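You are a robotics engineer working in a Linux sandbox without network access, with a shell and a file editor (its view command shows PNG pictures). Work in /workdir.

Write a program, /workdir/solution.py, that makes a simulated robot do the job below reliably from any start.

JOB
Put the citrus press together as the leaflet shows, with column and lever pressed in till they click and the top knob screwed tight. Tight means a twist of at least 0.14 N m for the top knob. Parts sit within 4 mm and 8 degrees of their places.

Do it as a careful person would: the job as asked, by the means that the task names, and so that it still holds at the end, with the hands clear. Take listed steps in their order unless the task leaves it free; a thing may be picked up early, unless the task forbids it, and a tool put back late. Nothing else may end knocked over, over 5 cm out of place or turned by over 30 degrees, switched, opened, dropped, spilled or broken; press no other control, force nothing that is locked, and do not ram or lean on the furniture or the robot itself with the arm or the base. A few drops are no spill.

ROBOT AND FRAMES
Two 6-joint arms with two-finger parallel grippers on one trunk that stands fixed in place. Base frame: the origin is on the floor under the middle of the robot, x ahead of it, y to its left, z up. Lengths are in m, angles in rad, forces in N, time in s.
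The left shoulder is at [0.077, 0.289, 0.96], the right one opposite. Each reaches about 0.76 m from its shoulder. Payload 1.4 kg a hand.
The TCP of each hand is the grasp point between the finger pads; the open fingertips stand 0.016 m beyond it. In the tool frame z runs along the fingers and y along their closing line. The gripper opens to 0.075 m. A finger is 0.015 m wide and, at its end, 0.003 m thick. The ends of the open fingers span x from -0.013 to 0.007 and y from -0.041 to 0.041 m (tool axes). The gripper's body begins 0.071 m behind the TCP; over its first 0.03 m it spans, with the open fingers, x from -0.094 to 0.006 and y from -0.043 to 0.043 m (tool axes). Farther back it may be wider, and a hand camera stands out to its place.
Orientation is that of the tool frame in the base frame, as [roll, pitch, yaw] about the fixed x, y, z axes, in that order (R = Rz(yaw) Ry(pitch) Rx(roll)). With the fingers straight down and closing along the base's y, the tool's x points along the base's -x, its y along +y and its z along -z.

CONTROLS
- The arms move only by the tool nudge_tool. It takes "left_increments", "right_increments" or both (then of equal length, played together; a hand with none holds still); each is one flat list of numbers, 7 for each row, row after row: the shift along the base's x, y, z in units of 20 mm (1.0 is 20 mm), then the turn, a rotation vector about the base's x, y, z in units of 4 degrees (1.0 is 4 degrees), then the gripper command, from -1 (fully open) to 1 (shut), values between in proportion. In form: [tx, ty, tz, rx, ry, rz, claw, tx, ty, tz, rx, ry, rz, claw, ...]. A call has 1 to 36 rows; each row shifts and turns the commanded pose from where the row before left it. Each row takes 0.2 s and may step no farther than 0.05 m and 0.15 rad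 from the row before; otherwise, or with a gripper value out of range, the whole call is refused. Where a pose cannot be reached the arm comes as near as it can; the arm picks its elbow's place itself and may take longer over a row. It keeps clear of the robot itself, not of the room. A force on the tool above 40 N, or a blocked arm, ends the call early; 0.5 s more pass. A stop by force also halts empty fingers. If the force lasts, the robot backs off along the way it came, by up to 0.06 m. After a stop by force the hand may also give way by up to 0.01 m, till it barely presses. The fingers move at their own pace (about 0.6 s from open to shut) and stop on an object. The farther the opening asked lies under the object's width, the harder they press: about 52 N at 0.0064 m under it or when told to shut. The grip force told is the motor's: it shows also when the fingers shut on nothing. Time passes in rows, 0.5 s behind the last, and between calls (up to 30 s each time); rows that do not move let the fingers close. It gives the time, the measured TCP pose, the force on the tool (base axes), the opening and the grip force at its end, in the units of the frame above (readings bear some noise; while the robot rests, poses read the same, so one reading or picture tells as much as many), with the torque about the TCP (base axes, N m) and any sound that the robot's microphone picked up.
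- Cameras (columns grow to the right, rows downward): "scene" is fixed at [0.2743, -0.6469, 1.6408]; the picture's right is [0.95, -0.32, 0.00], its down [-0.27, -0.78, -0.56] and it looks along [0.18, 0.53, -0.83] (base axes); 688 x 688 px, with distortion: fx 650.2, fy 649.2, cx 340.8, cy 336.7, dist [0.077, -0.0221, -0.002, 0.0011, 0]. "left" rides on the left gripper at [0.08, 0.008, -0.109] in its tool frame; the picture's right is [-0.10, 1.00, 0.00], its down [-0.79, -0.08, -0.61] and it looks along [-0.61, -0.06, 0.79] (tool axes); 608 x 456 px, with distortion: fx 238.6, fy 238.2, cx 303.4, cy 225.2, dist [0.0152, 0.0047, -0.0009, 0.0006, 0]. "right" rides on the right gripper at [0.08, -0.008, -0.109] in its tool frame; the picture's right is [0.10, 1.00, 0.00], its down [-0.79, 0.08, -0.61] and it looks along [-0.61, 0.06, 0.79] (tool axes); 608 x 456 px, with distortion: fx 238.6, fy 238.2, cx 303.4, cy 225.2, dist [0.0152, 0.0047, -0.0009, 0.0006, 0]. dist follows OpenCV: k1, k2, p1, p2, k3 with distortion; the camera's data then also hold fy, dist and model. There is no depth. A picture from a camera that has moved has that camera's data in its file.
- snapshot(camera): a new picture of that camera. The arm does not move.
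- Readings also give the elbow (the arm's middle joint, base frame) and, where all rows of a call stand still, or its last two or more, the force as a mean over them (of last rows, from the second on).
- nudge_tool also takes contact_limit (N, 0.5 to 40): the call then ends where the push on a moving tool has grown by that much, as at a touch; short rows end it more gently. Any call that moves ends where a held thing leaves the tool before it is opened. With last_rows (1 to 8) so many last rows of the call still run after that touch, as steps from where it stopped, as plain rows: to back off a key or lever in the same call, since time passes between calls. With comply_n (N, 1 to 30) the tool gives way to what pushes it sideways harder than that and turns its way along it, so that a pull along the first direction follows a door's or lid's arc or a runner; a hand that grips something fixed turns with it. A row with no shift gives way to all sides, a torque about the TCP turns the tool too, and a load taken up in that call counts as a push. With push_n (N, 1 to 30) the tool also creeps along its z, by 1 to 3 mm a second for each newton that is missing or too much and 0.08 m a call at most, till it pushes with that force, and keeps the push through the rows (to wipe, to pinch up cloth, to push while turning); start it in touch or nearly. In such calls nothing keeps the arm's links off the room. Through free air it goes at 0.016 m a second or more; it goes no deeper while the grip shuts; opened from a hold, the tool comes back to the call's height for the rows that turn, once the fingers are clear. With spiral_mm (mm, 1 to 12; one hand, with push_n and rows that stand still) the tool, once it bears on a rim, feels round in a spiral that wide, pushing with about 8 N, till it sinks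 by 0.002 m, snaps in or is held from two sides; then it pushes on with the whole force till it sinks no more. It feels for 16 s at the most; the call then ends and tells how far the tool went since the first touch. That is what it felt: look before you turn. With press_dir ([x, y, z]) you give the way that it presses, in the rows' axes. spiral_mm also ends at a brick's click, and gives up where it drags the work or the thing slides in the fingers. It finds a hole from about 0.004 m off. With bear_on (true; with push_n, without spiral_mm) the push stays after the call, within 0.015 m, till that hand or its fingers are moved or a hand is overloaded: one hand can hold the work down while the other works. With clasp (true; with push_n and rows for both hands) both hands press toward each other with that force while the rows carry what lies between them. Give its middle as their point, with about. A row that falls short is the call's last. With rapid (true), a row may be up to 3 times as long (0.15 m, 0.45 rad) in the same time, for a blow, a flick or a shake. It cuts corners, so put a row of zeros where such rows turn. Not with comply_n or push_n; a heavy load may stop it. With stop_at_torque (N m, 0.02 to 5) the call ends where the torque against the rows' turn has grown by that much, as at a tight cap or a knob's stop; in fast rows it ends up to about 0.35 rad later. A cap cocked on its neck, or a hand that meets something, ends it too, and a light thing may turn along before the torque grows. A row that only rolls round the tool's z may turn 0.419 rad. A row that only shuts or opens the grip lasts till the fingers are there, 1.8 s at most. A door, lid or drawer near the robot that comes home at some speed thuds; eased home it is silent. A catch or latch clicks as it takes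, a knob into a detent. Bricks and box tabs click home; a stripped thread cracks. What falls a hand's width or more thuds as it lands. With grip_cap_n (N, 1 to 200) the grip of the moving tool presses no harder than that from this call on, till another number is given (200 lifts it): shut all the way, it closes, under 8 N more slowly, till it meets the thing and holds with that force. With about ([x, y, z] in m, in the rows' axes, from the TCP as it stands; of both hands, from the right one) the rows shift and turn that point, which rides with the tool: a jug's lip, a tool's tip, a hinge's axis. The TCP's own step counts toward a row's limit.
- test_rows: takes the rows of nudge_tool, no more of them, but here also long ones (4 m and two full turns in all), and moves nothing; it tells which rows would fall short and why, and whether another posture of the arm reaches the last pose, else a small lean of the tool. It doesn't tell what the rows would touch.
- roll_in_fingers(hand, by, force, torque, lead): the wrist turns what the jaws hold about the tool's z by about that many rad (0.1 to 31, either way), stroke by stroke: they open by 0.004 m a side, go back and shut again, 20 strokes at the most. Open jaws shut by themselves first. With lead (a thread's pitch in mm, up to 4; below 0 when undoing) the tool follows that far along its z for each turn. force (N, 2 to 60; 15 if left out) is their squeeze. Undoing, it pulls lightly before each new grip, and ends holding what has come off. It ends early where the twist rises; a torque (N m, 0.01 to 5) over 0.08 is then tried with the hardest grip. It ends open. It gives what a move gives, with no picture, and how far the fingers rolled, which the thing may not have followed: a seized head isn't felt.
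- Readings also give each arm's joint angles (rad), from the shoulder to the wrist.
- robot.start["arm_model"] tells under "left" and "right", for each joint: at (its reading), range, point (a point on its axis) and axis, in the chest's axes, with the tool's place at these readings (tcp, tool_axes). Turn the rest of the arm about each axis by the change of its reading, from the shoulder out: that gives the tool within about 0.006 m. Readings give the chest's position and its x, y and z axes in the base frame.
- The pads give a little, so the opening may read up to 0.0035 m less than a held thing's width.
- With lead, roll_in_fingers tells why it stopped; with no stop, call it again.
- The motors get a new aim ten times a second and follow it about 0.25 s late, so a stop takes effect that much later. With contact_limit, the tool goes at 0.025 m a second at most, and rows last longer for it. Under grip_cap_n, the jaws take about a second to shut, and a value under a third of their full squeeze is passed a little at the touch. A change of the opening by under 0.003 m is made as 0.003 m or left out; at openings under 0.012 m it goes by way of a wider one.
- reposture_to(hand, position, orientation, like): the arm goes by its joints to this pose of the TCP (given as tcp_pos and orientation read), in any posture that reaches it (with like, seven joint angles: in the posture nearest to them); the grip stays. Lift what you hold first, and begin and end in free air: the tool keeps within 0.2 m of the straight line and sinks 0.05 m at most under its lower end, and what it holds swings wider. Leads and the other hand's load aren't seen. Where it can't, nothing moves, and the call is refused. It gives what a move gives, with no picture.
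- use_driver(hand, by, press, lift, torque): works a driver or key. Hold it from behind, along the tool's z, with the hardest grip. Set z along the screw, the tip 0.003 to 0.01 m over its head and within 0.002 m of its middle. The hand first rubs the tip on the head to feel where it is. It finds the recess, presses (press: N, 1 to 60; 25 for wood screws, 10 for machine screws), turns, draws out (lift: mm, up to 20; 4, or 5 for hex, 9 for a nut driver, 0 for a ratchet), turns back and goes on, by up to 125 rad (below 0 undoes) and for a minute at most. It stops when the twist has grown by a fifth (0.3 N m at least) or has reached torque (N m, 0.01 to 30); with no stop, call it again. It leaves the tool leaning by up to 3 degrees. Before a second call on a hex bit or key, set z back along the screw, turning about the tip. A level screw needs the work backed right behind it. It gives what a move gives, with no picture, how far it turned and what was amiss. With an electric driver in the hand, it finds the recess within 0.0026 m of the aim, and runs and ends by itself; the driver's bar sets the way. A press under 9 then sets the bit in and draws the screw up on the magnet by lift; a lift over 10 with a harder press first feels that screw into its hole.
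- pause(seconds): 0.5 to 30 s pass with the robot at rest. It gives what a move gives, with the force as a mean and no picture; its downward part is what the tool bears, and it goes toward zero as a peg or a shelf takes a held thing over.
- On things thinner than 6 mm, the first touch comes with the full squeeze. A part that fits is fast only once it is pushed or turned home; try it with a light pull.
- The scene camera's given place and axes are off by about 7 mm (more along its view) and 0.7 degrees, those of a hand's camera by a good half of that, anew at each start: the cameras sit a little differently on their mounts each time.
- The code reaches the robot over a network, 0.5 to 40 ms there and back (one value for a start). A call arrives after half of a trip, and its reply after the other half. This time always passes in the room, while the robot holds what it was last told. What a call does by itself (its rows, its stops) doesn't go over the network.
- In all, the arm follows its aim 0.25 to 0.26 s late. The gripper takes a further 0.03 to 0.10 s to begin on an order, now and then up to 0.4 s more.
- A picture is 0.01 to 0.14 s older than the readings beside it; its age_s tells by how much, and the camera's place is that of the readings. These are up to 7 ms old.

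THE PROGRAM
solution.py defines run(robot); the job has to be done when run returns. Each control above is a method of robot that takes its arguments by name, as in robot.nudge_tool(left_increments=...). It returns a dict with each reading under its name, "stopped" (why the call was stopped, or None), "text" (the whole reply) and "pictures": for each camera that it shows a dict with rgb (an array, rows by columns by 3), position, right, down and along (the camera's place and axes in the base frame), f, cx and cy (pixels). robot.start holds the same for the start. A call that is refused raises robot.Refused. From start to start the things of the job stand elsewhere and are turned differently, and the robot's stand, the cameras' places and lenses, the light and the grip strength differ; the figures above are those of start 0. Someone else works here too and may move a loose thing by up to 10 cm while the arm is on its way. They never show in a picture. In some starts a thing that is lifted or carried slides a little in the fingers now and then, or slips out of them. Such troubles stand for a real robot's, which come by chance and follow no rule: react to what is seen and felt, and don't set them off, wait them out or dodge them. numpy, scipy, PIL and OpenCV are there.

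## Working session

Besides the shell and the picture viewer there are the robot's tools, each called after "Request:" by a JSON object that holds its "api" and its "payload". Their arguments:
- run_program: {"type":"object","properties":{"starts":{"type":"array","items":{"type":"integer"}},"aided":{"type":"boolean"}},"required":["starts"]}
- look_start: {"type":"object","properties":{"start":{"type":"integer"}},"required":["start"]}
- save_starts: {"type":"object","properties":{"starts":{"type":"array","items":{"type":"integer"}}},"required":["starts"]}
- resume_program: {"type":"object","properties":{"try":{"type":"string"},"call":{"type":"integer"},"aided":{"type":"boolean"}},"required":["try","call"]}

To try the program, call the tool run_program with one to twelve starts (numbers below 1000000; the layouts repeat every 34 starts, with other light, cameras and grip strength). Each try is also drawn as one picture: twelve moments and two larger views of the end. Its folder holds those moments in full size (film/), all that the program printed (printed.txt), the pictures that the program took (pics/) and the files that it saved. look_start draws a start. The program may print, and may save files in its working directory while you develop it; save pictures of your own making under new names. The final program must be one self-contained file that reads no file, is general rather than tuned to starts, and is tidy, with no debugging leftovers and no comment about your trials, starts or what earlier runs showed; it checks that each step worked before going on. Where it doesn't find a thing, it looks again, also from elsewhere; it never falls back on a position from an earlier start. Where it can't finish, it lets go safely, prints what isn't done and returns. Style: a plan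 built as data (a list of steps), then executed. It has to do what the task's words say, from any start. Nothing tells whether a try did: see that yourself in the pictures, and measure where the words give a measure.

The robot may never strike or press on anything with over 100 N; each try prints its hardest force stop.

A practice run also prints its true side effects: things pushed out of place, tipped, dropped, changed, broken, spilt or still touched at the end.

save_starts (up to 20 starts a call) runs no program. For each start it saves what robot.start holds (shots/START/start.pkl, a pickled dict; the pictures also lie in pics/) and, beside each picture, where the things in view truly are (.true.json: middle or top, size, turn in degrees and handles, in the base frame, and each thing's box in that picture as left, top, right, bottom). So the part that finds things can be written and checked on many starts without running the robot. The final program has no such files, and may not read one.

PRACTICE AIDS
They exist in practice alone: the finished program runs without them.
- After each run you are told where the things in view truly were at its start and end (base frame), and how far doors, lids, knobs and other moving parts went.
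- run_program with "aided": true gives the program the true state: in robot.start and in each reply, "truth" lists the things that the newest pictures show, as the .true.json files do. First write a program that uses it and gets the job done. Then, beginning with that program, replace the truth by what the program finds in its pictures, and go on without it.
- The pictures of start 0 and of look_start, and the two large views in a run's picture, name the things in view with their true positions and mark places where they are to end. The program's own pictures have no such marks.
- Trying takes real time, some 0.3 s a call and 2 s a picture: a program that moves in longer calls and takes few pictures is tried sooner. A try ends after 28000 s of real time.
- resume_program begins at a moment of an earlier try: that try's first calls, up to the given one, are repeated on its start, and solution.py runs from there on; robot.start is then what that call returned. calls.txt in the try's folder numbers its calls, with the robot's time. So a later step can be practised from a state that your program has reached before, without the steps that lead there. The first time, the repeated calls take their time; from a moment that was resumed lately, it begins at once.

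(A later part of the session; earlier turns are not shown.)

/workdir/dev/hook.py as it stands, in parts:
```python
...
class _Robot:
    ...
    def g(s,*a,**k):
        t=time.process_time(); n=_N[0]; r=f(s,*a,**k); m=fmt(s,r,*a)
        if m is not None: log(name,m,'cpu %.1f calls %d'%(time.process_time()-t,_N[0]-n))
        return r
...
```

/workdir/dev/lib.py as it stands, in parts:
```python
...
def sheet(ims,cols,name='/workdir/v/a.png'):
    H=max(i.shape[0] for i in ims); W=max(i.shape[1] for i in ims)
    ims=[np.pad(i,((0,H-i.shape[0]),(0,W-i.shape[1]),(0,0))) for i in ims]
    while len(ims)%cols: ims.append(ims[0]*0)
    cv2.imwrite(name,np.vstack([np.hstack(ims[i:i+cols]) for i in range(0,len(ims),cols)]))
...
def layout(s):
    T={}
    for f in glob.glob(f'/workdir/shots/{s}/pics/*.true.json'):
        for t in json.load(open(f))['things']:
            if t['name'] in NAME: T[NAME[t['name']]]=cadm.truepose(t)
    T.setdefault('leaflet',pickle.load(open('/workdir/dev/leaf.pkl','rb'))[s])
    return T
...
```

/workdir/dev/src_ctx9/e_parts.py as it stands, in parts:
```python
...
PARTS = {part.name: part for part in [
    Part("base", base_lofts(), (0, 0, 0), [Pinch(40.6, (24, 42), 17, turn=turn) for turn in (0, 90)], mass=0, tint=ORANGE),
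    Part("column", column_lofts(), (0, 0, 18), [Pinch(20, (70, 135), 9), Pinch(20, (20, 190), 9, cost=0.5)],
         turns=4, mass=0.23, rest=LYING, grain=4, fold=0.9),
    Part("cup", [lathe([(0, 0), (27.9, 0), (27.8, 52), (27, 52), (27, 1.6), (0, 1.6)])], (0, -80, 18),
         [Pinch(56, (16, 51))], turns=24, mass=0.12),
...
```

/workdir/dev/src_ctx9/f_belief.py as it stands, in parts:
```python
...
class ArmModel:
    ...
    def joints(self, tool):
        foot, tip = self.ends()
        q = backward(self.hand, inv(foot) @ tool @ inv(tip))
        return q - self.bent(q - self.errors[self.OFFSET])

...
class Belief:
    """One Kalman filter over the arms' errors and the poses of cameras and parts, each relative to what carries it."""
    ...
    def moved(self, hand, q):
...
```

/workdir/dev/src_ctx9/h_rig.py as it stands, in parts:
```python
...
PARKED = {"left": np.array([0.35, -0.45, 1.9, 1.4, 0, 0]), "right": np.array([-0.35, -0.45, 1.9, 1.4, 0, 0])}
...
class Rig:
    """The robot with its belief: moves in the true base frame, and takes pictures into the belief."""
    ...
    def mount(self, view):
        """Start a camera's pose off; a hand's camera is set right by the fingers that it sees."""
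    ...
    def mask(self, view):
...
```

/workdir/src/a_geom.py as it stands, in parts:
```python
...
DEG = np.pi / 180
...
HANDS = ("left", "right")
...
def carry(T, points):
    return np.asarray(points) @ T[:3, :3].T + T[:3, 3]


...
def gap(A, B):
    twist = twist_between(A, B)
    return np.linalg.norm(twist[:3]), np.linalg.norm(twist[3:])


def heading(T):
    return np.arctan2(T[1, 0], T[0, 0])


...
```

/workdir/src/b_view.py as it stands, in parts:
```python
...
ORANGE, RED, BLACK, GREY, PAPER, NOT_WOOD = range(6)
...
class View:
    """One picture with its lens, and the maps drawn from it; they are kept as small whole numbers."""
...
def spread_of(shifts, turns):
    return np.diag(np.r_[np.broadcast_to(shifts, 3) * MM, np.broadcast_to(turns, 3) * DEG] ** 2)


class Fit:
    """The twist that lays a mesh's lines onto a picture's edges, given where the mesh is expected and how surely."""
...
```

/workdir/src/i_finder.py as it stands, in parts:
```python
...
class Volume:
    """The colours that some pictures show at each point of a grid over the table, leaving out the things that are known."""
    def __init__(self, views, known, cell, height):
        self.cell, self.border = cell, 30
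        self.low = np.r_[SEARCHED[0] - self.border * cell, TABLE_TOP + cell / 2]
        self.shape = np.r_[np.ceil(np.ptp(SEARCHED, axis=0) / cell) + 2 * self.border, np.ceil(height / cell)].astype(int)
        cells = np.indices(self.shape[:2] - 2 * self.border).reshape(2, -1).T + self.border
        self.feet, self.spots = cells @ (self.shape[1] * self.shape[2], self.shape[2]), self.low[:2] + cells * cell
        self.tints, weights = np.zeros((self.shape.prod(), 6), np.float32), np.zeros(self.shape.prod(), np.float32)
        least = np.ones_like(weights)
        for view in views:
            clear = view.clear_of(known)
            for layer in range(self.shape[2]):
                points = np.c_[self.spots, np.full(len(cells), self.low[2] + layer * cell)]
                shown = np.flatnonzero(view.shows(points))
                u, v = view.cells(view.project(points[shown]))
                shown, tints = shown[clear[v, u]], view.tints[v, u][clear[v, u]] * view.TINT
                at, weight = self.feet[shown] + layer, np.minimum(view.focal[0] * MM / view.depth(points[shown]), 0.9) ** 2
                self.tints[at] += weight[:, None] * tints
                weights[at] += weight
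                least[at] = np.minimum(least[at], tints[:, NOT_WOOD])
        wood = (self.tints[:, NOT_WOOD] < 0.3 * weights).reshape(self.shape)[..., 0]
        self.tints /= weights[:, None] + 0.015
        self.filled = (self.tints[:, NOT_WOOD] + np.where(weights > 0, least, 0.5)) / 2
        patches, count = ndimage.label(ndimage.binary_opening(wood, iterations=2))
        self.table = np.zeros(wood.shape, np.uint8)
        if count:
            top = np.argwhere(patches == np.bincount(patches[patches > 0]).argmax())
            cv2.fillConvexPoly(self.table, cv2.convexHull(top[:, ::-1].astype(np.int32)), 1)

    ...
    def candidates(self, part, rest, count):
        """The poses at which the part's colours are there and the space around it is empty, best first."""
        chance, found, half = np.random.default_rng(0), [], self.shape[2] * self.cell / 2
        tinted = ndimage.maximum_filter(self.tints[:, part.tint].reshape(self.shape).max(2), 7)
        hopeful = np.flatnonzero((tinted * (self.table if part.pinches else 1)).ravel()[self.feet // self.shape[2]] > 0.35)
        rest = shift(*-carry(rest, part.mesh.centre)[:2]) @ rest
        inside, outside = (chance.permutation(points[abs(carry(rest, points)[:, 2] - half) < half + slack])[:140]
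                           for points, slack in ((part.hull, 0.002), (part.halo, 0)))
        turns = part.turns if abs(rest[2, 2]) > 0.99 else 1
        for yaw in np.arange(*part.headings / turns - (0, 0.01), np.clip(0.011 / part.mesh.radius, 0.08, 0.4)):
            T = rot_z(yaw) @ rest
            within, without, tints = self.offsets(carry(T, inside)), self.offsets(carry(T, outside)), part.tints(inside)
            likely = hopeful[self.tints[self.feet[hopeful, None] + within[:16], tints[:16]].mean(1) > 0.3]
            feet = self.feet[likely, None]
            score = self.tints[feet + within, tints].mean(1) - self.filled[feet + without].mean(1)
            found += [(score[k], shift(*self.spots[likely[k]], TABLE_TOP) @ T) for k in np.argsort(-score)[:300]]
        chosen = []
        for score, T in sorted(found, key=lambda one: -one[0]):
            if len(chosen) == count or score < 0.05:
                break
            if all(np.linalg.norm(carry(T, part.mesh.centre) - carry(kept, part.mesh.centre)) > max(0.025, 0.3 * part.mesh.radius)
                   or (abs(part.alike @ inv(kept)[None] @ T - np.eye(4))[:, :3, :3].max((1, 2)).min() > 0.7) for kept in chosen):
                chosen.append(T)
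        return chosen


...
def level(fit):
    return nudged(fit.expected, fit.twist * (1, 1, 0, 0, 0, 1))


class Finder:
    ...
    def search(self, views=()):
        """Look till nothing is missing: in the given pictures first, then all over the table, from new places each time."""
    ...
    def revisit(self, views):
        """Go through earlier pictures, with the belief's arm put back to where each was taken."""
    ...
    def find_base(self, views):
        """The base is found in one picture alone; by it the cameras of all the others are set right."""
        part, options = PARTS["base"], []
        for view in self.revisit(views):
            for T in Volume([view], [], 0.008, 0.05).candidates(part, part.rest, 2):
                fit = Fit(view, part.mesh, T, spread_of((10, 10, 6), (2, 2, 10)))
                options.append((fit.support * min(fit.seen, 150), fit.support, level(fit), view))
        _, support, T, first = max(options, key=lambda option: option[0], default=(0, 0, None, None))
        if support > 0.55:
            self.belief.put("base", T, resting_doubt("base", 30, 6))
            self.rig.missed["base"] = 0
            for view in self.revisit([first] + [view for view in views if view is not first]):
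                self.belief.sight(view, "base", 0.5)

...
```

View /workdir/v/a.png

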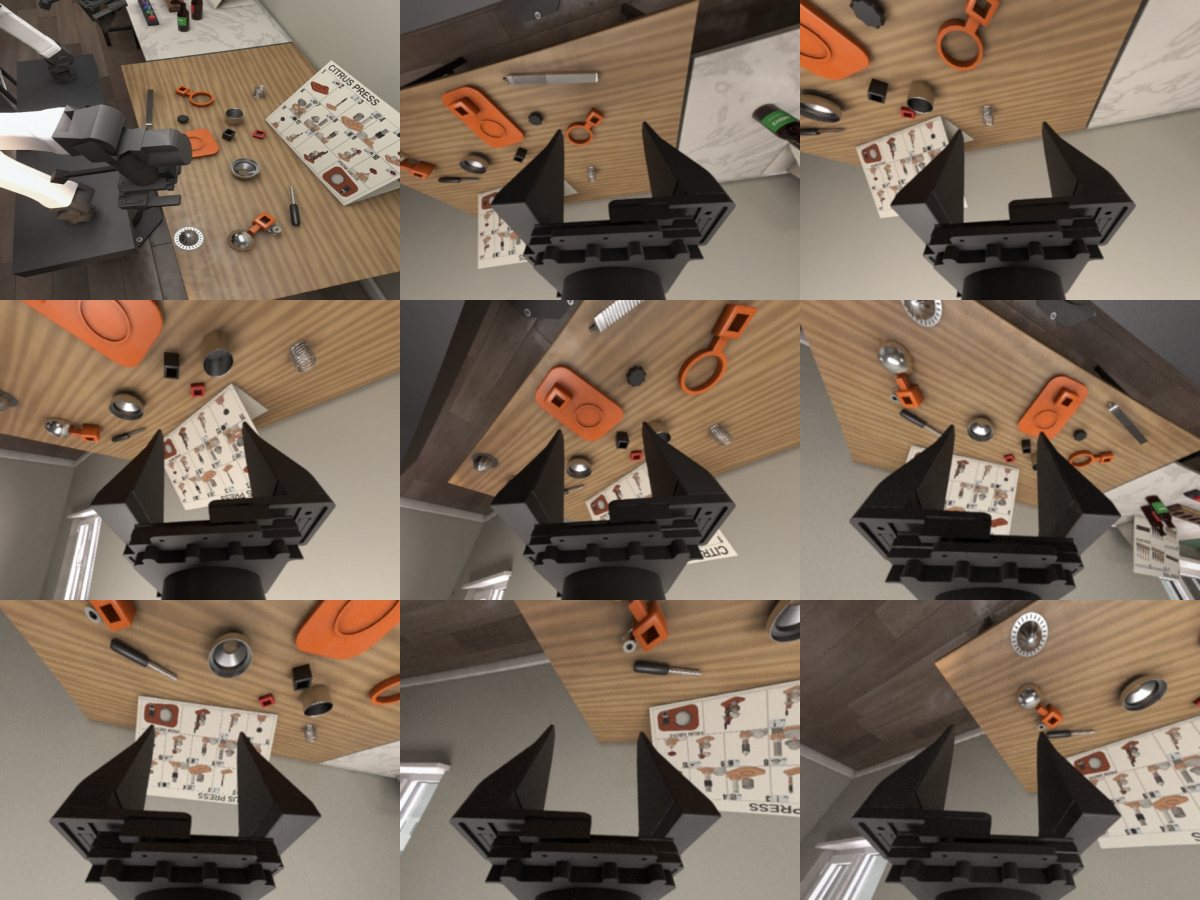

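```bash
cd /workdir; cat > dev/sr.py <<'E'
# offline replay of a run's first tours: sr.py RUN [first picture index]
from lib import *
import re
from PIL import Image
def pic(f):
    d=json.load(open(f[:-4]+'.json')); d['rgb']=np.asarray(Image.open(f).convert('RGB')); return d
def tour_of(run,skip=0):
    R='/workdir/runs/'+run; fs=sorted(glob.glob(R+'/pics/*.png'),key=lambda f:int(f.split('/')[-1].split('_')[0]))
    snaps=[int(l.split()[0]) for l in open(R+'/calls.txt') if 'snapshot' in l]
    mv=[(int(l.split()[1]),l.split()[2],np.array(re.search(r'\[(.*?)\]',l).group(1).split(),float)) for l in open(R+'/moves.txt')]
    r=Rig.__new__(Rig); r.belief=B=Belief(); r.reply={h+'_opening':0.075 for h in HANDS}; r.missed=dict.fromkeys(PARTS,0)
    for h in HANDS: B.moved(h,PARKED[h])
    for f in fs[:3]: r.mount(View(f.split('_')[-1][:-4],pic(f)))
    views=[]
    for f,n in list(zip(fs[3:],snaps))[9*skip:9*skip+9]:
        for h in HANDS: B.moved(h,[q for k,hh,q in mv if k<n and hh==h[0]][-1])
        v=View(f.split('_')[-1][:-4],pic(f)); v.posture=r.joints(v.camera) if v.camera in HANDS else None; r.mask(v); views.append(v)
    return r,views
if __name__=='__main__':
  for skip in map(int,sys.argv[2:]):
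    r,views=tour_of(sys.argv[1],skip); F=Finder(r); part=PARTS['base']
    for v in F.revisit(views):
        for T in Volume([v],[],0.008,0.05).candidates(part,part.rest,2):
            fit=Fit(v,part.mesh,T,spread_of((10,10,6),(2,2,10))); print(skip,v.camera,carry(T,part.mesh.centre)*1e3,round(heading(T)/DEG),fit.seen,'%.2f'%fit.support,np.r_[fit.twist[:3]*1e3,fit.twist[3:]/DEG])
E
cd dev; python sr.py 044_start18 0 1 3
```

```text
0 scene [484.  248.  762.5] -144 255 0.19 [-24.67 -18.06  -7.9   -1.31   3.5    0.63]
0 scene [460.  224.  762.5] 18 252 0.28 [ 10.86 -20.61 -10.3   -3.39   2.04   6.94]
0 left [484.  216.  762.5] -144 253 0.09 [-3.11  3.35 -0.26  3.61 -1.49  1.91]
0 left [468.  208.  762.5] 54 258 0.32 [ 5.82 -6.2   1.11 -0.73 -6.62 -9.82]
0 left [548.  152.  762.5] 102 414 0.10 [-0.8   0.28  0.88  0.9  -0.56 -0.11]
0 left [452.  -56.  762.5] -174 429 0.13 [ -5.02 -12.15  -7.59  -1.41  -2.18   0.72]
0 left [ 548.  -560.   762.5] 72 193 0.16 [ -8.23 -17.36   9.99   2.56  -2.41 -12.78]
0 left [ 572.  -520.   762.5] 114 217 0.14 [ -4.    15.96 -13.94  -1.67   0.34   2.67]
0 left [468.  168.  762.5] -156 483 0.21 [  5.15 -24.47   4.49   3.3   -0.57   7.85]
0 left [452.  216.  762.5] -144 535 0.10 [ 2.86  3.17 -6.35  1.33  0.81 -0.85]
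0 right [372.  -48.  762.5] -84 235 0.38 [40.31 -8.44  5.13  0.29  1.56  1.77]
0 right [372.  -56.  762.5] 54 301 0.29 [-6.48 -1.17 -2.64  0.71  0.06 13.73]
0 right [460.  -56.  762.5] 12 493 0.12 [-13.02   2.07  -8.94   0.29  -0.86 -10.93]
0 right [428.  -56.  762.5] -12 483 0.13 [  8.66   4.51 -12.82   1.25  -0.84   5.75]
1 scene [484.  248.  762.5] -144 256 0.17 [-11.58  -0.06  -9.63  -2.82  -0.47  11.37]
1 scene [460.  224.  762.5] 18 247 0.27 [ 17.5  -18.4  -10.99  -3.14   0.93   2.66]
1 left [468.  184.  762.5] 18 289 0.24 [-3.48 14.74  3.32 -1.48 -0.87  6.31]
1 left [484.  216.  762.5] -150 252 0.22 [ 12.01 -47.03   0.05  -1.43   0.66   7.43]
1 left [540.  168.  762.5] 102 427 0.13 [-6.59 21.49 -2.05 -0.98 -0.41 -1.54]
1 left [516.  200.  762.5] 150 426 0.09 [14.36 -5.98 -4.35  3.69 -1.6   4.67]
1 left [ 476.  -112.   762.5] 102 543 0.06 [-12.58  -5.71   3.25   1.1    2.46  -0.74]
1 left [ 428.  -160.   762.5] -12 563 0.03 [-5.27  4.53  5.2   0.31  1.32  0.62]
1 left [396.  -48.  762.5] -54 389 0.28 [-1.1  -2.23  3.34 -0.87 -0.05  6.58]
1 left [364.  -48.  762.5] -66 379 0.30 [34.21 -6.9   6.48 -0.53  0.25  5.18]
1 right [412.  -88.  762.5] 168 596 0.28 [-10.29   3.41   0.91  -2.38  -4.51   8.34]
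1 right [444.  -80.  762.5] 168 577 0.24 [-30.39  -3.04  -7.91  -0.31   0.35  16.02]
1 right [ 492.  -456.   762.5] 18 516 0.17 [-16.56  13.93  -6.61   0.38   0.5   12.6 ]
3 scene [484.  248.  762.5] -144 256 0.20 [-26.58 -19.65  -6.97  -1.38   2.58  -1.38]
3 scene [460.  224.  762.5] 18 248 0.28 [ 16.32 -18.43 -10.88  -3.11   1.67   3.73]
3 left [548.  168.  762.5] 102 383 0.07 [-2.38 -1.68  3.94 -0.29 -0.51  2.36]
3 left [524.  208.  762.5] 162 422 0.04 [-1.14 -1.5   1.99 -1.38  1.61 -1.48]
3 left [380.  -32.  762.5] -96 67 0.44 [-20.04 -12.43   1.95  -0.09  -0.07  21.03]
3 left [ 452.  -112.   762.5] 120 435 0.09 [  7.94 -25.72  -8.31   0.18   1.5   -1.11]
3 left [ 388.  -128.   762.5] 102 328 0.51 [-22.37  47.96  -8.76  -4.32  -3.89  -0.9 ]
3 left [ 396.  -128.   762.5] -66 274 0.14 [-9.08 11.41 -9.61  6.51  2.13 -9.62]
3 right [404.  -80.  762.5] 174 384 0.32 [-0.62 -1.49 -2.52 -3.63 -6.73  3.11]
3 right [404.  -80.  762.5] -24 367 0.28 [  5.95  37.88   4.82  -0.42   0.63 -10.73]
3 right [ 508.  -472.   762.5] 12 360 0.16 [-5.12 -5.71 -5.47  0.04 -2.66  8.16]
```

```bash
cd /workdir/dev; cat > t21.py <<'E'
from sr import *
r,views=tour_of(sys.argv[1],0); ims=[]
for v in Finder(r).revisit([views[int(k)] for k in sys.argv[2:]]):
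    t=v.tints; ims+= [cv2.resize(np.ascontiguousarray(x),(400,300),interpolation=cv2.INTER_AREA) for x in (v.rgb[...,::-1],t[...,[GREY,ORANGE,RED]])]
sheet(ims,4)
E
python t21.py 044_start18 0 1 4 5
```

```text
(no output)
```

View /workdir/v/a.png

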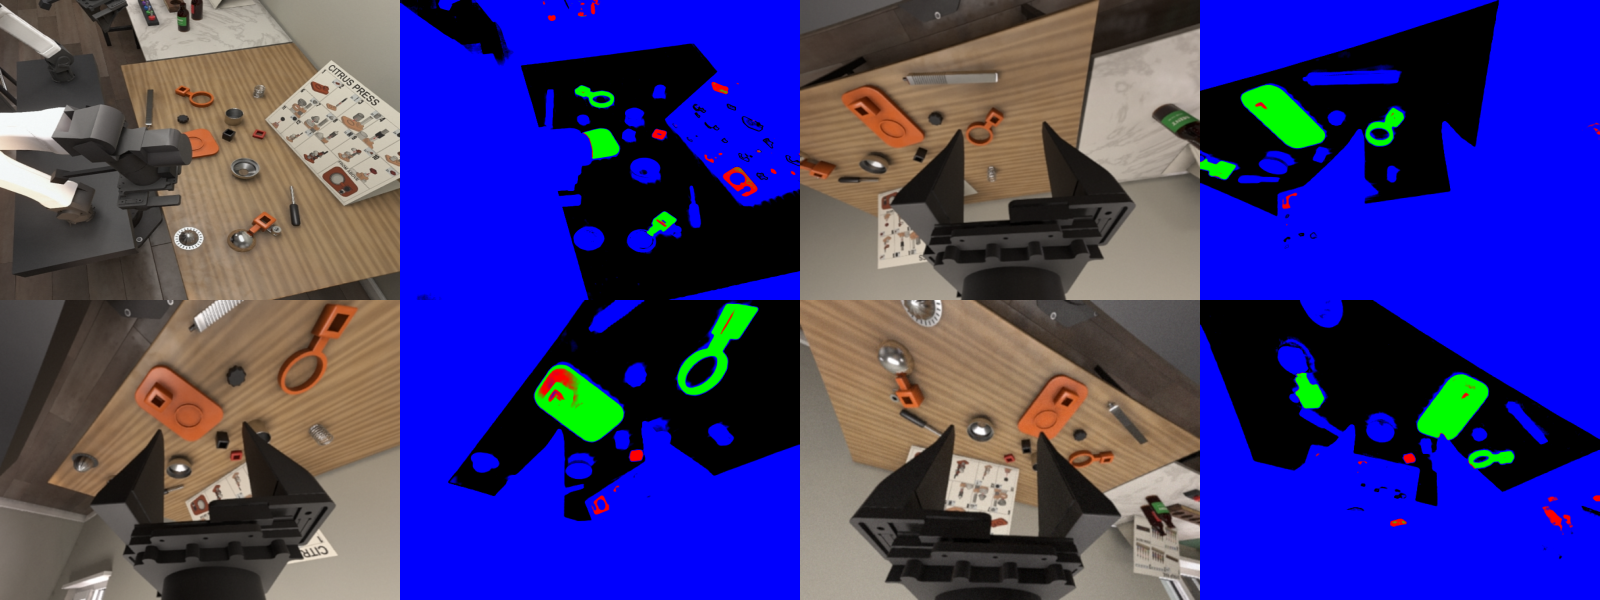

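```bash
cd /workdir; python - <<'E'
def sub(f,a,b,n=1):
    s=open(f).read(); assert s.count(a)>=1,(f,a); s=s.replace(a,b) if n==0 else s.replace(a,b,n); open(f,'w').write(s)
f='src/i_finder.py'
sub(f,'''            top = np.argwhere(patches == np.bincount(patches[patches > 0]).argmax())
''','''            sizes = np.bincount(patches[patches > 0])
            top = np.argwhere((sizes > 0.1 * sizes.max())[patches])
''')
sub(f,'''        hopeful = np.flatnonzero((tinted * (self.table if part.pinches else 1)).ravel()[self.feet // self.shape[2]] > 0.35)
''','''        tinted *= part.name in ("base", "leaflet") or self.table
        hopeful = np.flatnonzero(tinted.ravel()[self.feet // self.shape[2]] > 0.35)
''')
sub(f,"candidates(part, part.rest, 2)","candidates(part, part.rest, 3)")
E
cd dev; python sr.py 044_start18 0 1 | awk '$(NF)!="" ' | grep -E " 0\.[4-9][0-9] \["
```

```text
0 left [404.  -96.  762.5] 102 333 0.73 [-22.35  37.57   3.38  -1.    -1.69  -4.87]
0 left [ 396.  -128.   762.5] 72 334 0.72 [-16.03  41.31   3.59  -1.37  -1.32  24.95]
0 left [372.  -96.  762.5] 102 384 0.70 [-14.84  26.47   3.79  -3.07   0.02  -5.64]
1 left [420.  -88.  762.5] -174 348 0.56 [-15.76  -3.93   6.12  -1.39  -0.51   3.76]
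1 left [ 404.  -144.   762.5] -18 237 0.42 [ -0.66   3.7  -11.88   7.65   1.67  22.45]
1 left [372.  -88.  762.5] 108 464 0.67 [-15.08  21.4    1.04  -2.6   -0.82 -11.37]
1 right [380.  -40.  762.5] 84 610 0.66 [-11.58 -22.01   0.74   1.1    0.44   6.19]
```

```bash
cd /workdir/dev; cat > t22.py <<'E'
from sr import *
part=PARTS['base']
for run in sys.argv[1:]:
    r,views=tour_of(run,0); F=Finder(r); B=layout(int(run.split('start')[1])%34)['base']; out=[]
    C=[(v,Volume([v],[],0.008,0.05).candidates(part,part.rest,3)) for v in F.revisit(views)]
    for d in (spread_of((10,10,6),(2,2,10)),spread_of((17,17,6),(2,2,13))):
        o=[]
        for v,Ts in C:
            for T in Ts:
                fit=Fit(v,part.mesh,T,d); g=gap(level(fit),B); o.append((fit.support*min(fit.seen,150),fit.support,g[0]<0.06 and g[1]<0.25,id(v)))
        o.sort(reverse=True); out.append('best %.2f %s views ok %d worst-false %.2f'%(o[0][1],o[0][2],len({x[3] for x in o if x[2] and x[1]>0.55}),max(x[1] for x in o if not x[2])))
    print(run,' | '.join(out),flush=True)
E
python t22.py $(cd ../runs; ls -d 044_*) & python t22.py $(cd ../runs; ls -d 041_*) ; wait
```

```text
044_start18 best 0.73 True views ok 2 worst-false 0.42 | best 0.75 True views ok 2 worst-false 0.43
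041_start40 best 0.75 True views ok 4 worst-false 0.40 | best 0.76 True views ok 4 worst-false 0.41
044_start19 best 0.83 True views ok 4 worst-false 0.45 | best 0.83 True views ok 4 worst-false 0.59
041_start43 best 0.79 True views ok 6 worst-false 0.39 | best 0.80 True views ok 6 worst-false 0.39
044_start20 best 0.78 True views ok 5 worst-false 0.44 | best 0.79 True views ok 5 worst-false 0.44
041_start44 best 0.79 True views ok 7 worst-false 0.44 | best 0.78 True views ok 7 worst-false 0.44
044_start22 best 0.80 True views ok 5 worst-false 0.37 | best 0.81 True views ok 5 worst-false 0.37
041_start45 best 0.82 True views ok 5 worst-false 0.33 | best 0.80 True views ok 5 worst-false 0.29
044_start23 best 0.79 True views ok 5 worst-false 0.41 | best 0.80 True views ok 5 worst-false 0.43
041_start46 best 0.80 True views ok 5 worst-false 0.35 | best 0.80 True views ok 6 worst-false 0.49
044_start24 best 0.83 True views ok 6 worst-false 0.39 | best 0.84 True views ok 7 worst-false 0.39
041_start47 best 0.79 True views ok 6 worst-false 0.51 | best 0.79 True views ok 7 worst-false 0.51
044_start25 best 0.80 True views ok 4 worst-false 0.32 | best 0.80 True views ok 4 worst-false 0.40
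041_start50 best 0.76 True views ok 4 worst-false 0.60 | best 0.77 True views ok 5 worst-false 0.43
044_start26 best 0.75 True views ok 3 worst-false 0.39 | best 0.74 True views ok 4 worst-false 0.59
041_start51 best 0.80 True views ok 4 worst-false 0.48 | best 0.79 True views ok 5 worst-false 0.48
```

```bash
cd /workdir; sed -i 's/spread_of((10, 10, 6), (2, 2, 10))/spread_of((14, 14, 6), (2, 2, 12))/' src/i_finder.py; sed -n '/===== cup/,/DONE cup/p' runs/044_start19/log.txt | grep -v -E " look |settle" | cut -c1-150 | tr -s ' '| head -24; echo; sed -n '/===== ring/,/DONE ring/p' runs/044_start25/log.txt | grep -v -E "settle" | tr -s ' ' | cut -c1-120 | head -75
```

```text
 148.2 ===== cup
 148.2 best cup right skew 0 cost 0.3 final True w 56 at [ 0. -8. 32.] pick (18, 35) place (44, 35) [ 321.2 -142.4] cpu 1.4 calls 0
 171.3 take cup opening 55.4 inhand [ 0. -5.2 0.5 -0.8 -0. 0.1] F [-0.9 0.5 -2.1] dz 8.9 cpu 2.3 calls 10
 171.3 best cup right skew 0 cost 0.1 final True w 56 at [ 0. -13.2 32.5] pick (19, 35) place (44, 34) [ 321.1 -142.3] cpu 0.0 calls 0
 171.3 REPLY 81 {'stopped': 'stopped in row 7 (right hand): the held thing left the tool; the commanded pose is now the measured one', 'heard': 'thu
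 177.7 SNAG stopped in row 7 (right hand): the held thing left the tool; the commanded pose is now the measured one
 200.8 admit cup [ 501.6 -138.4 766. ] up [0. 0. 1.] cpu 0.0 calls 0
 200.8 search done cpu 4.4 calls 0
 200.8 best cup left skew 0 cost 0.3 final True w 56 at [-0. 2. 36.] pick (-56, 45) place (-61, 45) [ 321.2 -142.4] cpu 1.5 calls 0
 224.8 REPLY 104 {'stopped': 'stopped in row 5 (left hand): the held thing left the tool; the commanded pose is now the measured one'}
 228.6 SNAG the cup slipped out of the fingers
 256.1 admit cup [ 481.4 -141.7 766. ] up [0. 0. 1.] cpu 0.0 calls 0
 256.1 search done cpu 4.4 calls 0
 256.1 best cup right skew 0 cost 0.4 final True w 56 at [ 0. -6. 40.] pick (30, 5) place (89, 5) [ 321.2 -142.4] cpu 2.1 calls 0
 279.3 take cup opening 55.2 inhand [-0.1 -1. -0.9 -0.6 -0. 0.1] F [ 5.6 2.8 -2.1] dz 5.1 cpu 1.9 calls 9
 279.3 best cup right skew 0 cost 0.1 final True w 56 at [-0.1 -7. 39.1] pick (32, 5) place (89, 4) [ 321.3 -142.3] cpu 0.0 calls 0
 296.8 watch True [-71.2 255.1 78.6] cpu 0.3 calls 1
 299.9 z 2 off [-0.8 -0.5 0.9 0. 0.4 -0.4] F [-5. -2.2 -1.2] push 0
 301.7 z 0 off [-0.8 0.7 -0.1 0. 0. 0.2] F [-2.7 -2.2 5.5] push 4
 304.8 z 0 off [-0.7 0.2 -0.1 0.4 0.4 0.4] F 
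 304.8 DONE cup off [-0.7 0.2 -0.1 0.4 0.4 0.4]

 229.7 ===== ring arm
 229.7 look 136 scene lea:0.71/1.1 rin:0.83/0.2 str:0.68/0.2 fun:0.69/0.1 col:0.51/0.2 bas:0.68/0.1 lev:0.69/0.2 kno:0.6
 229.7 by_table ring arm left cost 3.2 cpu 2.5 calls 0
 229.7 best ring arm left skew 0 cost 3.2 final False w 38 at [ 0. -4. 27.] pick (33, -5) place (-89, -5) [263.6 214.7] 
 243.6 look 140 left rin:0.80/0.8 buf:0.86/2.5
 245.7 look 143 left rin:0.79/0.8 buf:0.88/0.7
 249.8 look 147 left rin:0.78/0.5 buf:0.84/1.3
 249.8 take ring arm opening 37.6 inhand [ 0.1 0.1 -1.3 -0.2 0.1 0.1] F [ 0.8 -0.2 -3.5] dz 9.8 cpu 0.9 calls 11
 249.8 by_table ring arm left cost 2.6 cpu 2.3 calls 0
 249.8 best ring arm left skew 0 cost 2.6 final False w 38 at [ 0.1 -3.9 25.7] pick (33, -5) place (-89, -5) [263.6 214.
 258.9 look 149 left lea:0.96/0.4 bas:0.73/1.5 rin:0.75/0.3 col:0.66/0.4 kno:0.51/1.3 buf:0.84/1.0 spa:0.80/0.5
 266.0 look 156 left lea:0.97/1.3 bas:0.79/0.9 col:0.57/0.5 kno:0.52/1.0 spa:0.83/0.6 buf:0.86/1.0 rin:0.80/0.6
 266.0 best ring arm right skew 0 cost 1.3 final True w 38 at [ 0. -12. 27.] pick (91, 55) place (13, 55) [457.7 -13.2] 
 280.1 look 160 right rin:0.74/0.8 kno:0.46/0.9
 282.9 look 164 right rin:0.55/2.4 kno:0.47/1.2
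 287.9 look 169 right rin:0.65/1.9 kno:0.37/2.3
 287.9 take ring arm opening 37.6 inhand [-0. 1.7 2.1 -3.9 -0. 0. ] F [ 0.2 0.3 -3.1] dz 19.4 cpu 1.8 calls 13
 287.9 best ring arm right skew 0 cost 1.4 final True w 38 at [ -0. -10.3 29.1] pick (92, 56) place (13, 51) [457.7 -13.
 293.4 look 171 right lea:0.60/1.6 rin:0.62/0.1 col:0.40/1.0
 295.0 look 173 right lea:0.62/1.4 rin:0.61/0.1 col:0.59/1.0
 300.6 watch True [-60.6 262.5 74.8] cpu 0.2 calls 1
 300.6 look 175 left lea:0.62/2.8 rin:0.84/1.2 col:0.52/1.0 hea:0.53/1.2 fun:0.66/0.9 spr:0.47/0.2 str:0.68/0.3 lev:0.55
 304.1 z 136 off [ 0.6 1.5 138.6 0.1 -0.4 0. ] F [ 3.5 2.9 -0.3] push 0
 305.0 z 131 off [ -0.8 -0.8 133.5 0.2 0.5 0.2] F [0.2 1.1 0.5] push 2
 306.0 z 131 off [ -1.4 0.5 127.3 0.3 0.4 0.3] F [ 0.6 0.4 -0.5] push 3
 306.7 z 125 off [ -0.4 0.2 124.8 0.3 0.2 0.2] F [-1.2 -1.9 -2.5] push 0
 308.2 z 100 off [ -0.2 -0.2 102.1 0.3 -0. 0. ] F [ 4.5 4.2 -0.6] push 0
 309.6 z 75 off [-0.3 0.5 77.7 0.4 -0.1 0.1] F [ 0.3 -0.5 -0.4] push 0
 310.9 z 50 off [-0.8 0.7 53. 0.3 -0.2 0.1] F [ 0.1 0.2 -0.9] push 0
 312.3 z 25 off [-0.5 0.6 27. 0.2 -0.1 0.1] F [ 0.5 0.8 -1.5] push 0
 313.6 z 0 off [ 0.3 0.5 8.8 0.5 -0.6 0.1] F [-3.4 -1.2 3.5] push 0
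 314.5 z 8 off [ 0.3 -0.2 9.4 0.4 -0.7 0. ] F [-2.8 -1.7 3.2] push 5
 317.1 z 8 off [ 0.3 0.1 9.4 0.3 -0.7 -0.1] F [-3.8 -2.4 4.3] push 7
 320.4 z 8 off [ 0.4 0.8 8.6 0.7 -1. -0.2] F [-3.8 -2.1 5.2] push 10
 320.4 SNAG the ring arm jams
 326.7 look 194 scene lea:0.72/0.9 bas:0.67/0.1 fun:0.73/0.1 cup:0.58/0.2 str:0.65/0.2 rin:0.64/0.4 lev:0.75/0.1 col!:0.
 331.9 best ring arm right skew 0 cost 1.4 final True w 38 at [ -0. -10.2 29.2] pick (12, 53) place (13, 51) [457.8 -13.
 333.1 look 197 right lea:0.67/1.1 rin:0.65/1.6 col:0.47/0.2
 334.7 look 199 right lea:0.61/1.5 rin:0.65/0.2 col:0.58/1.9
 340.3 watch True [-61.7 263.4 72.8] cpu 0.3 calls 1
 340.3 look 201 left lea:0.54/2.2 rin:0.85/0.8 col:0.54/1.3 hea:0.50/1.4 fun:0.66/1.0 spr:0.44/0.3 str:0.63/0.3 lev:0.49
 343.9 z 136 off [ -1.1 2.3 136.3 0.3 0. 0.2] F [-2.2 -4. -2.6] push 0
 344.9 z 131 off [ -0.5 -1.3 129.7 -0.1 0.3 -0.1] F [ 1.6 0.5 -1.6] push 2
 345.6 z 125 off [ -0.6 -0.1 124.6 -0.1 0.1 0.1] F [ 0. 1.3 -1.2] push 0
 347.1 z 100 off [ 0.4 -0.9 100.6 0.1 -0. -0.1] F [ 4.7 4.5 -0.6] push 0
 348.4 z 75 off [-0.4 0.1 75.7 0.1 -0.1 0.1] F [-2.1 -1.7 -1.2] push 0
 349.7 z 50 off [ 0.6 -1.3 51.3 0. -0.1 0. ] F [0.4 1.3 0.9] push 0
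 351.1 z 25 off [-0.2 0. 27.5 0.2 -0.3 0.2] F [ 0.8 0.8 -0.1] push 0
 352.4 z 0 off [ 0.3 -0.2 9. 0.5 -0.7 0.1] F [-3.3 -0.8 4.4] push 0
 353.3 z 8 off [-0.3 0.5 9.8 0.4 -0.7 0.1] F [-3.1 -3.2 4.4] push 5
 355.9 z 8 off [ 0.8 -0.2 9.1 0.7 -0.9 -0.3] F [-2. -0.9 4.1] push 7
 359.2 z 8 off [ 0.2 0.8 8.3 0.8 -1.2 -0.4] F [-2.4 -1.4 7.7] push 10
 359.2 SNAG the ring arm jams
 365.5 look 219 scene lea:0.72/0.9 bas:0.66/0.1 fun:0.73/0.1 cup:0.63/0.1 str:0.64/0.2 rin:0.64/0.4 spa:0.90/0.0 lev:0.8
 370.7 by_table ring arm right cost 3.5 cpu 2.4 calls 0
 370.7 best ring arm right skew 0 cost 3.5 final False w 38 at [ -0.1 -10. 31.5] pick (12, 52) place (37, 50) [368.5 290
 377.7 look 222 right rin:0.62/0.2 buf:0.77/1.5
 385.7 look 230 right rin:0.78/2.2 buf:0.74/2.4
 385.7 best ring arm left skew 0 cost 2.5 final True w 7 at [ -2. -117.5 24. ] pick (-53, 25) place (-77, 25) [457.8 -13
 399.3 look 234 left lea:0.85/1.4 rin:0.84/0.8 bas:0.62/1.1 spa:0.81/0.2 buf:0.83/0.1 fun:0.57/0.6 cup:0.65/0.4 str:0.42
 400.9 look 236 left rin:0.83/1.1 lea:0.83/2.4 bas:0.67/0.4 buf:0.85/0.5 fun:0.60/1.1 spa:0.78/0.3 str:0.56/0.4 cup:0.76
 405.1 look 240 left lea:0.87/1.2 bas:0.72/0.7 rin:0.82/1.3 fun:0.65/0.5 buf:0.81/0.3 str:0.53/0.4 spa:0.89/0.1 hea:0.71
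 405.1 take ring arm opening 7.6 inhand [-1.9 0.3 0.6 -0.4 0.5 0.6] F [ 2.9 -1.4 -4.9] dz 6.4 cpu 2.0 calls 10
 405.1 best ring arm left skew 0 cost 0.0 final True w 7 at [ -3.9 -117.2 24.6] pick (-52, 24) place (-77, 24) [457.8 -1
 410.1 look 242 left lea:0.65/1.2 bas:0.75/1.1 col:0.66/1.5 cup:0.70/0.6 spa:0.73/1.3 hea:0.69/0.3 rin:0.81/0.3 fun:0.59
 411.8 look 244 left lea:0.51/3.1 bas:0.68/1.4 col:0.64/1.4 cup:0.65/0.8 spa:0.83/0.5 hea:0.59/0.1 fun:0.63/0.6 rin:0.82
 416.7 watch True [ -69. -259.5 74.1] cpu 0.3 calls 1
 416.7 look 246 right lea:0.61/1.9 rin:0.78/1.4 col:0.51/1.4
 420.9 z 136 off [ -0.4 -0.2 135.8 -0. 0.1 0.1] F [ 3.2 -1.8 -0.7] push 0
 421.9 z 131 off [ -0.3 1.3 131.4 0.4 0. 0.2] F [ 1. -2. -1.2] push 2
 422.8 z 131 off [ -0.7 0.7 124.5 0.7 0.5 -0.1] F [ 0.6 0.4 -2.3] push 3
 424.2 z 100 off [ 0. 0.6 98.5 0.3 0.4 0.3] F [ 2.2 -2. -2.2] push 0
 425.5 z 75 off [-0.2 -0.4 77.3 0.1 -0.1 0.1] F [ 0.3 1.1 -1.3] push 0
 426.8 z 50 off [ 0.3 0.1 50.8 0.1 0.1 0.1] F [-0.7 0.1 -0.6] push 0
 428.2 z 25 off [-0.4 -0.8 25.9 0.2 0.2 -0. ] F [-0.1 0.9 1.4] push 0
```

```bash
cd /workdir; ls; wc -l src/*.py
```

```text
dev
pics
runs
shots
solution.py
src
start0
v
   218 src/a_geom.py
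   295 src/b_view.py
    23 src/c_hand.py
   141 src/d_arm.py
   178 src/e_parts.py
   169 src/f_belief.py
   125 src/g_room.py
   279 src/g_ways.py
   263 src/h_rig.py
   274 src/i_finder.py
   156 src/j_hands.py
   389 src/k_fitter.py
  2510 total
```

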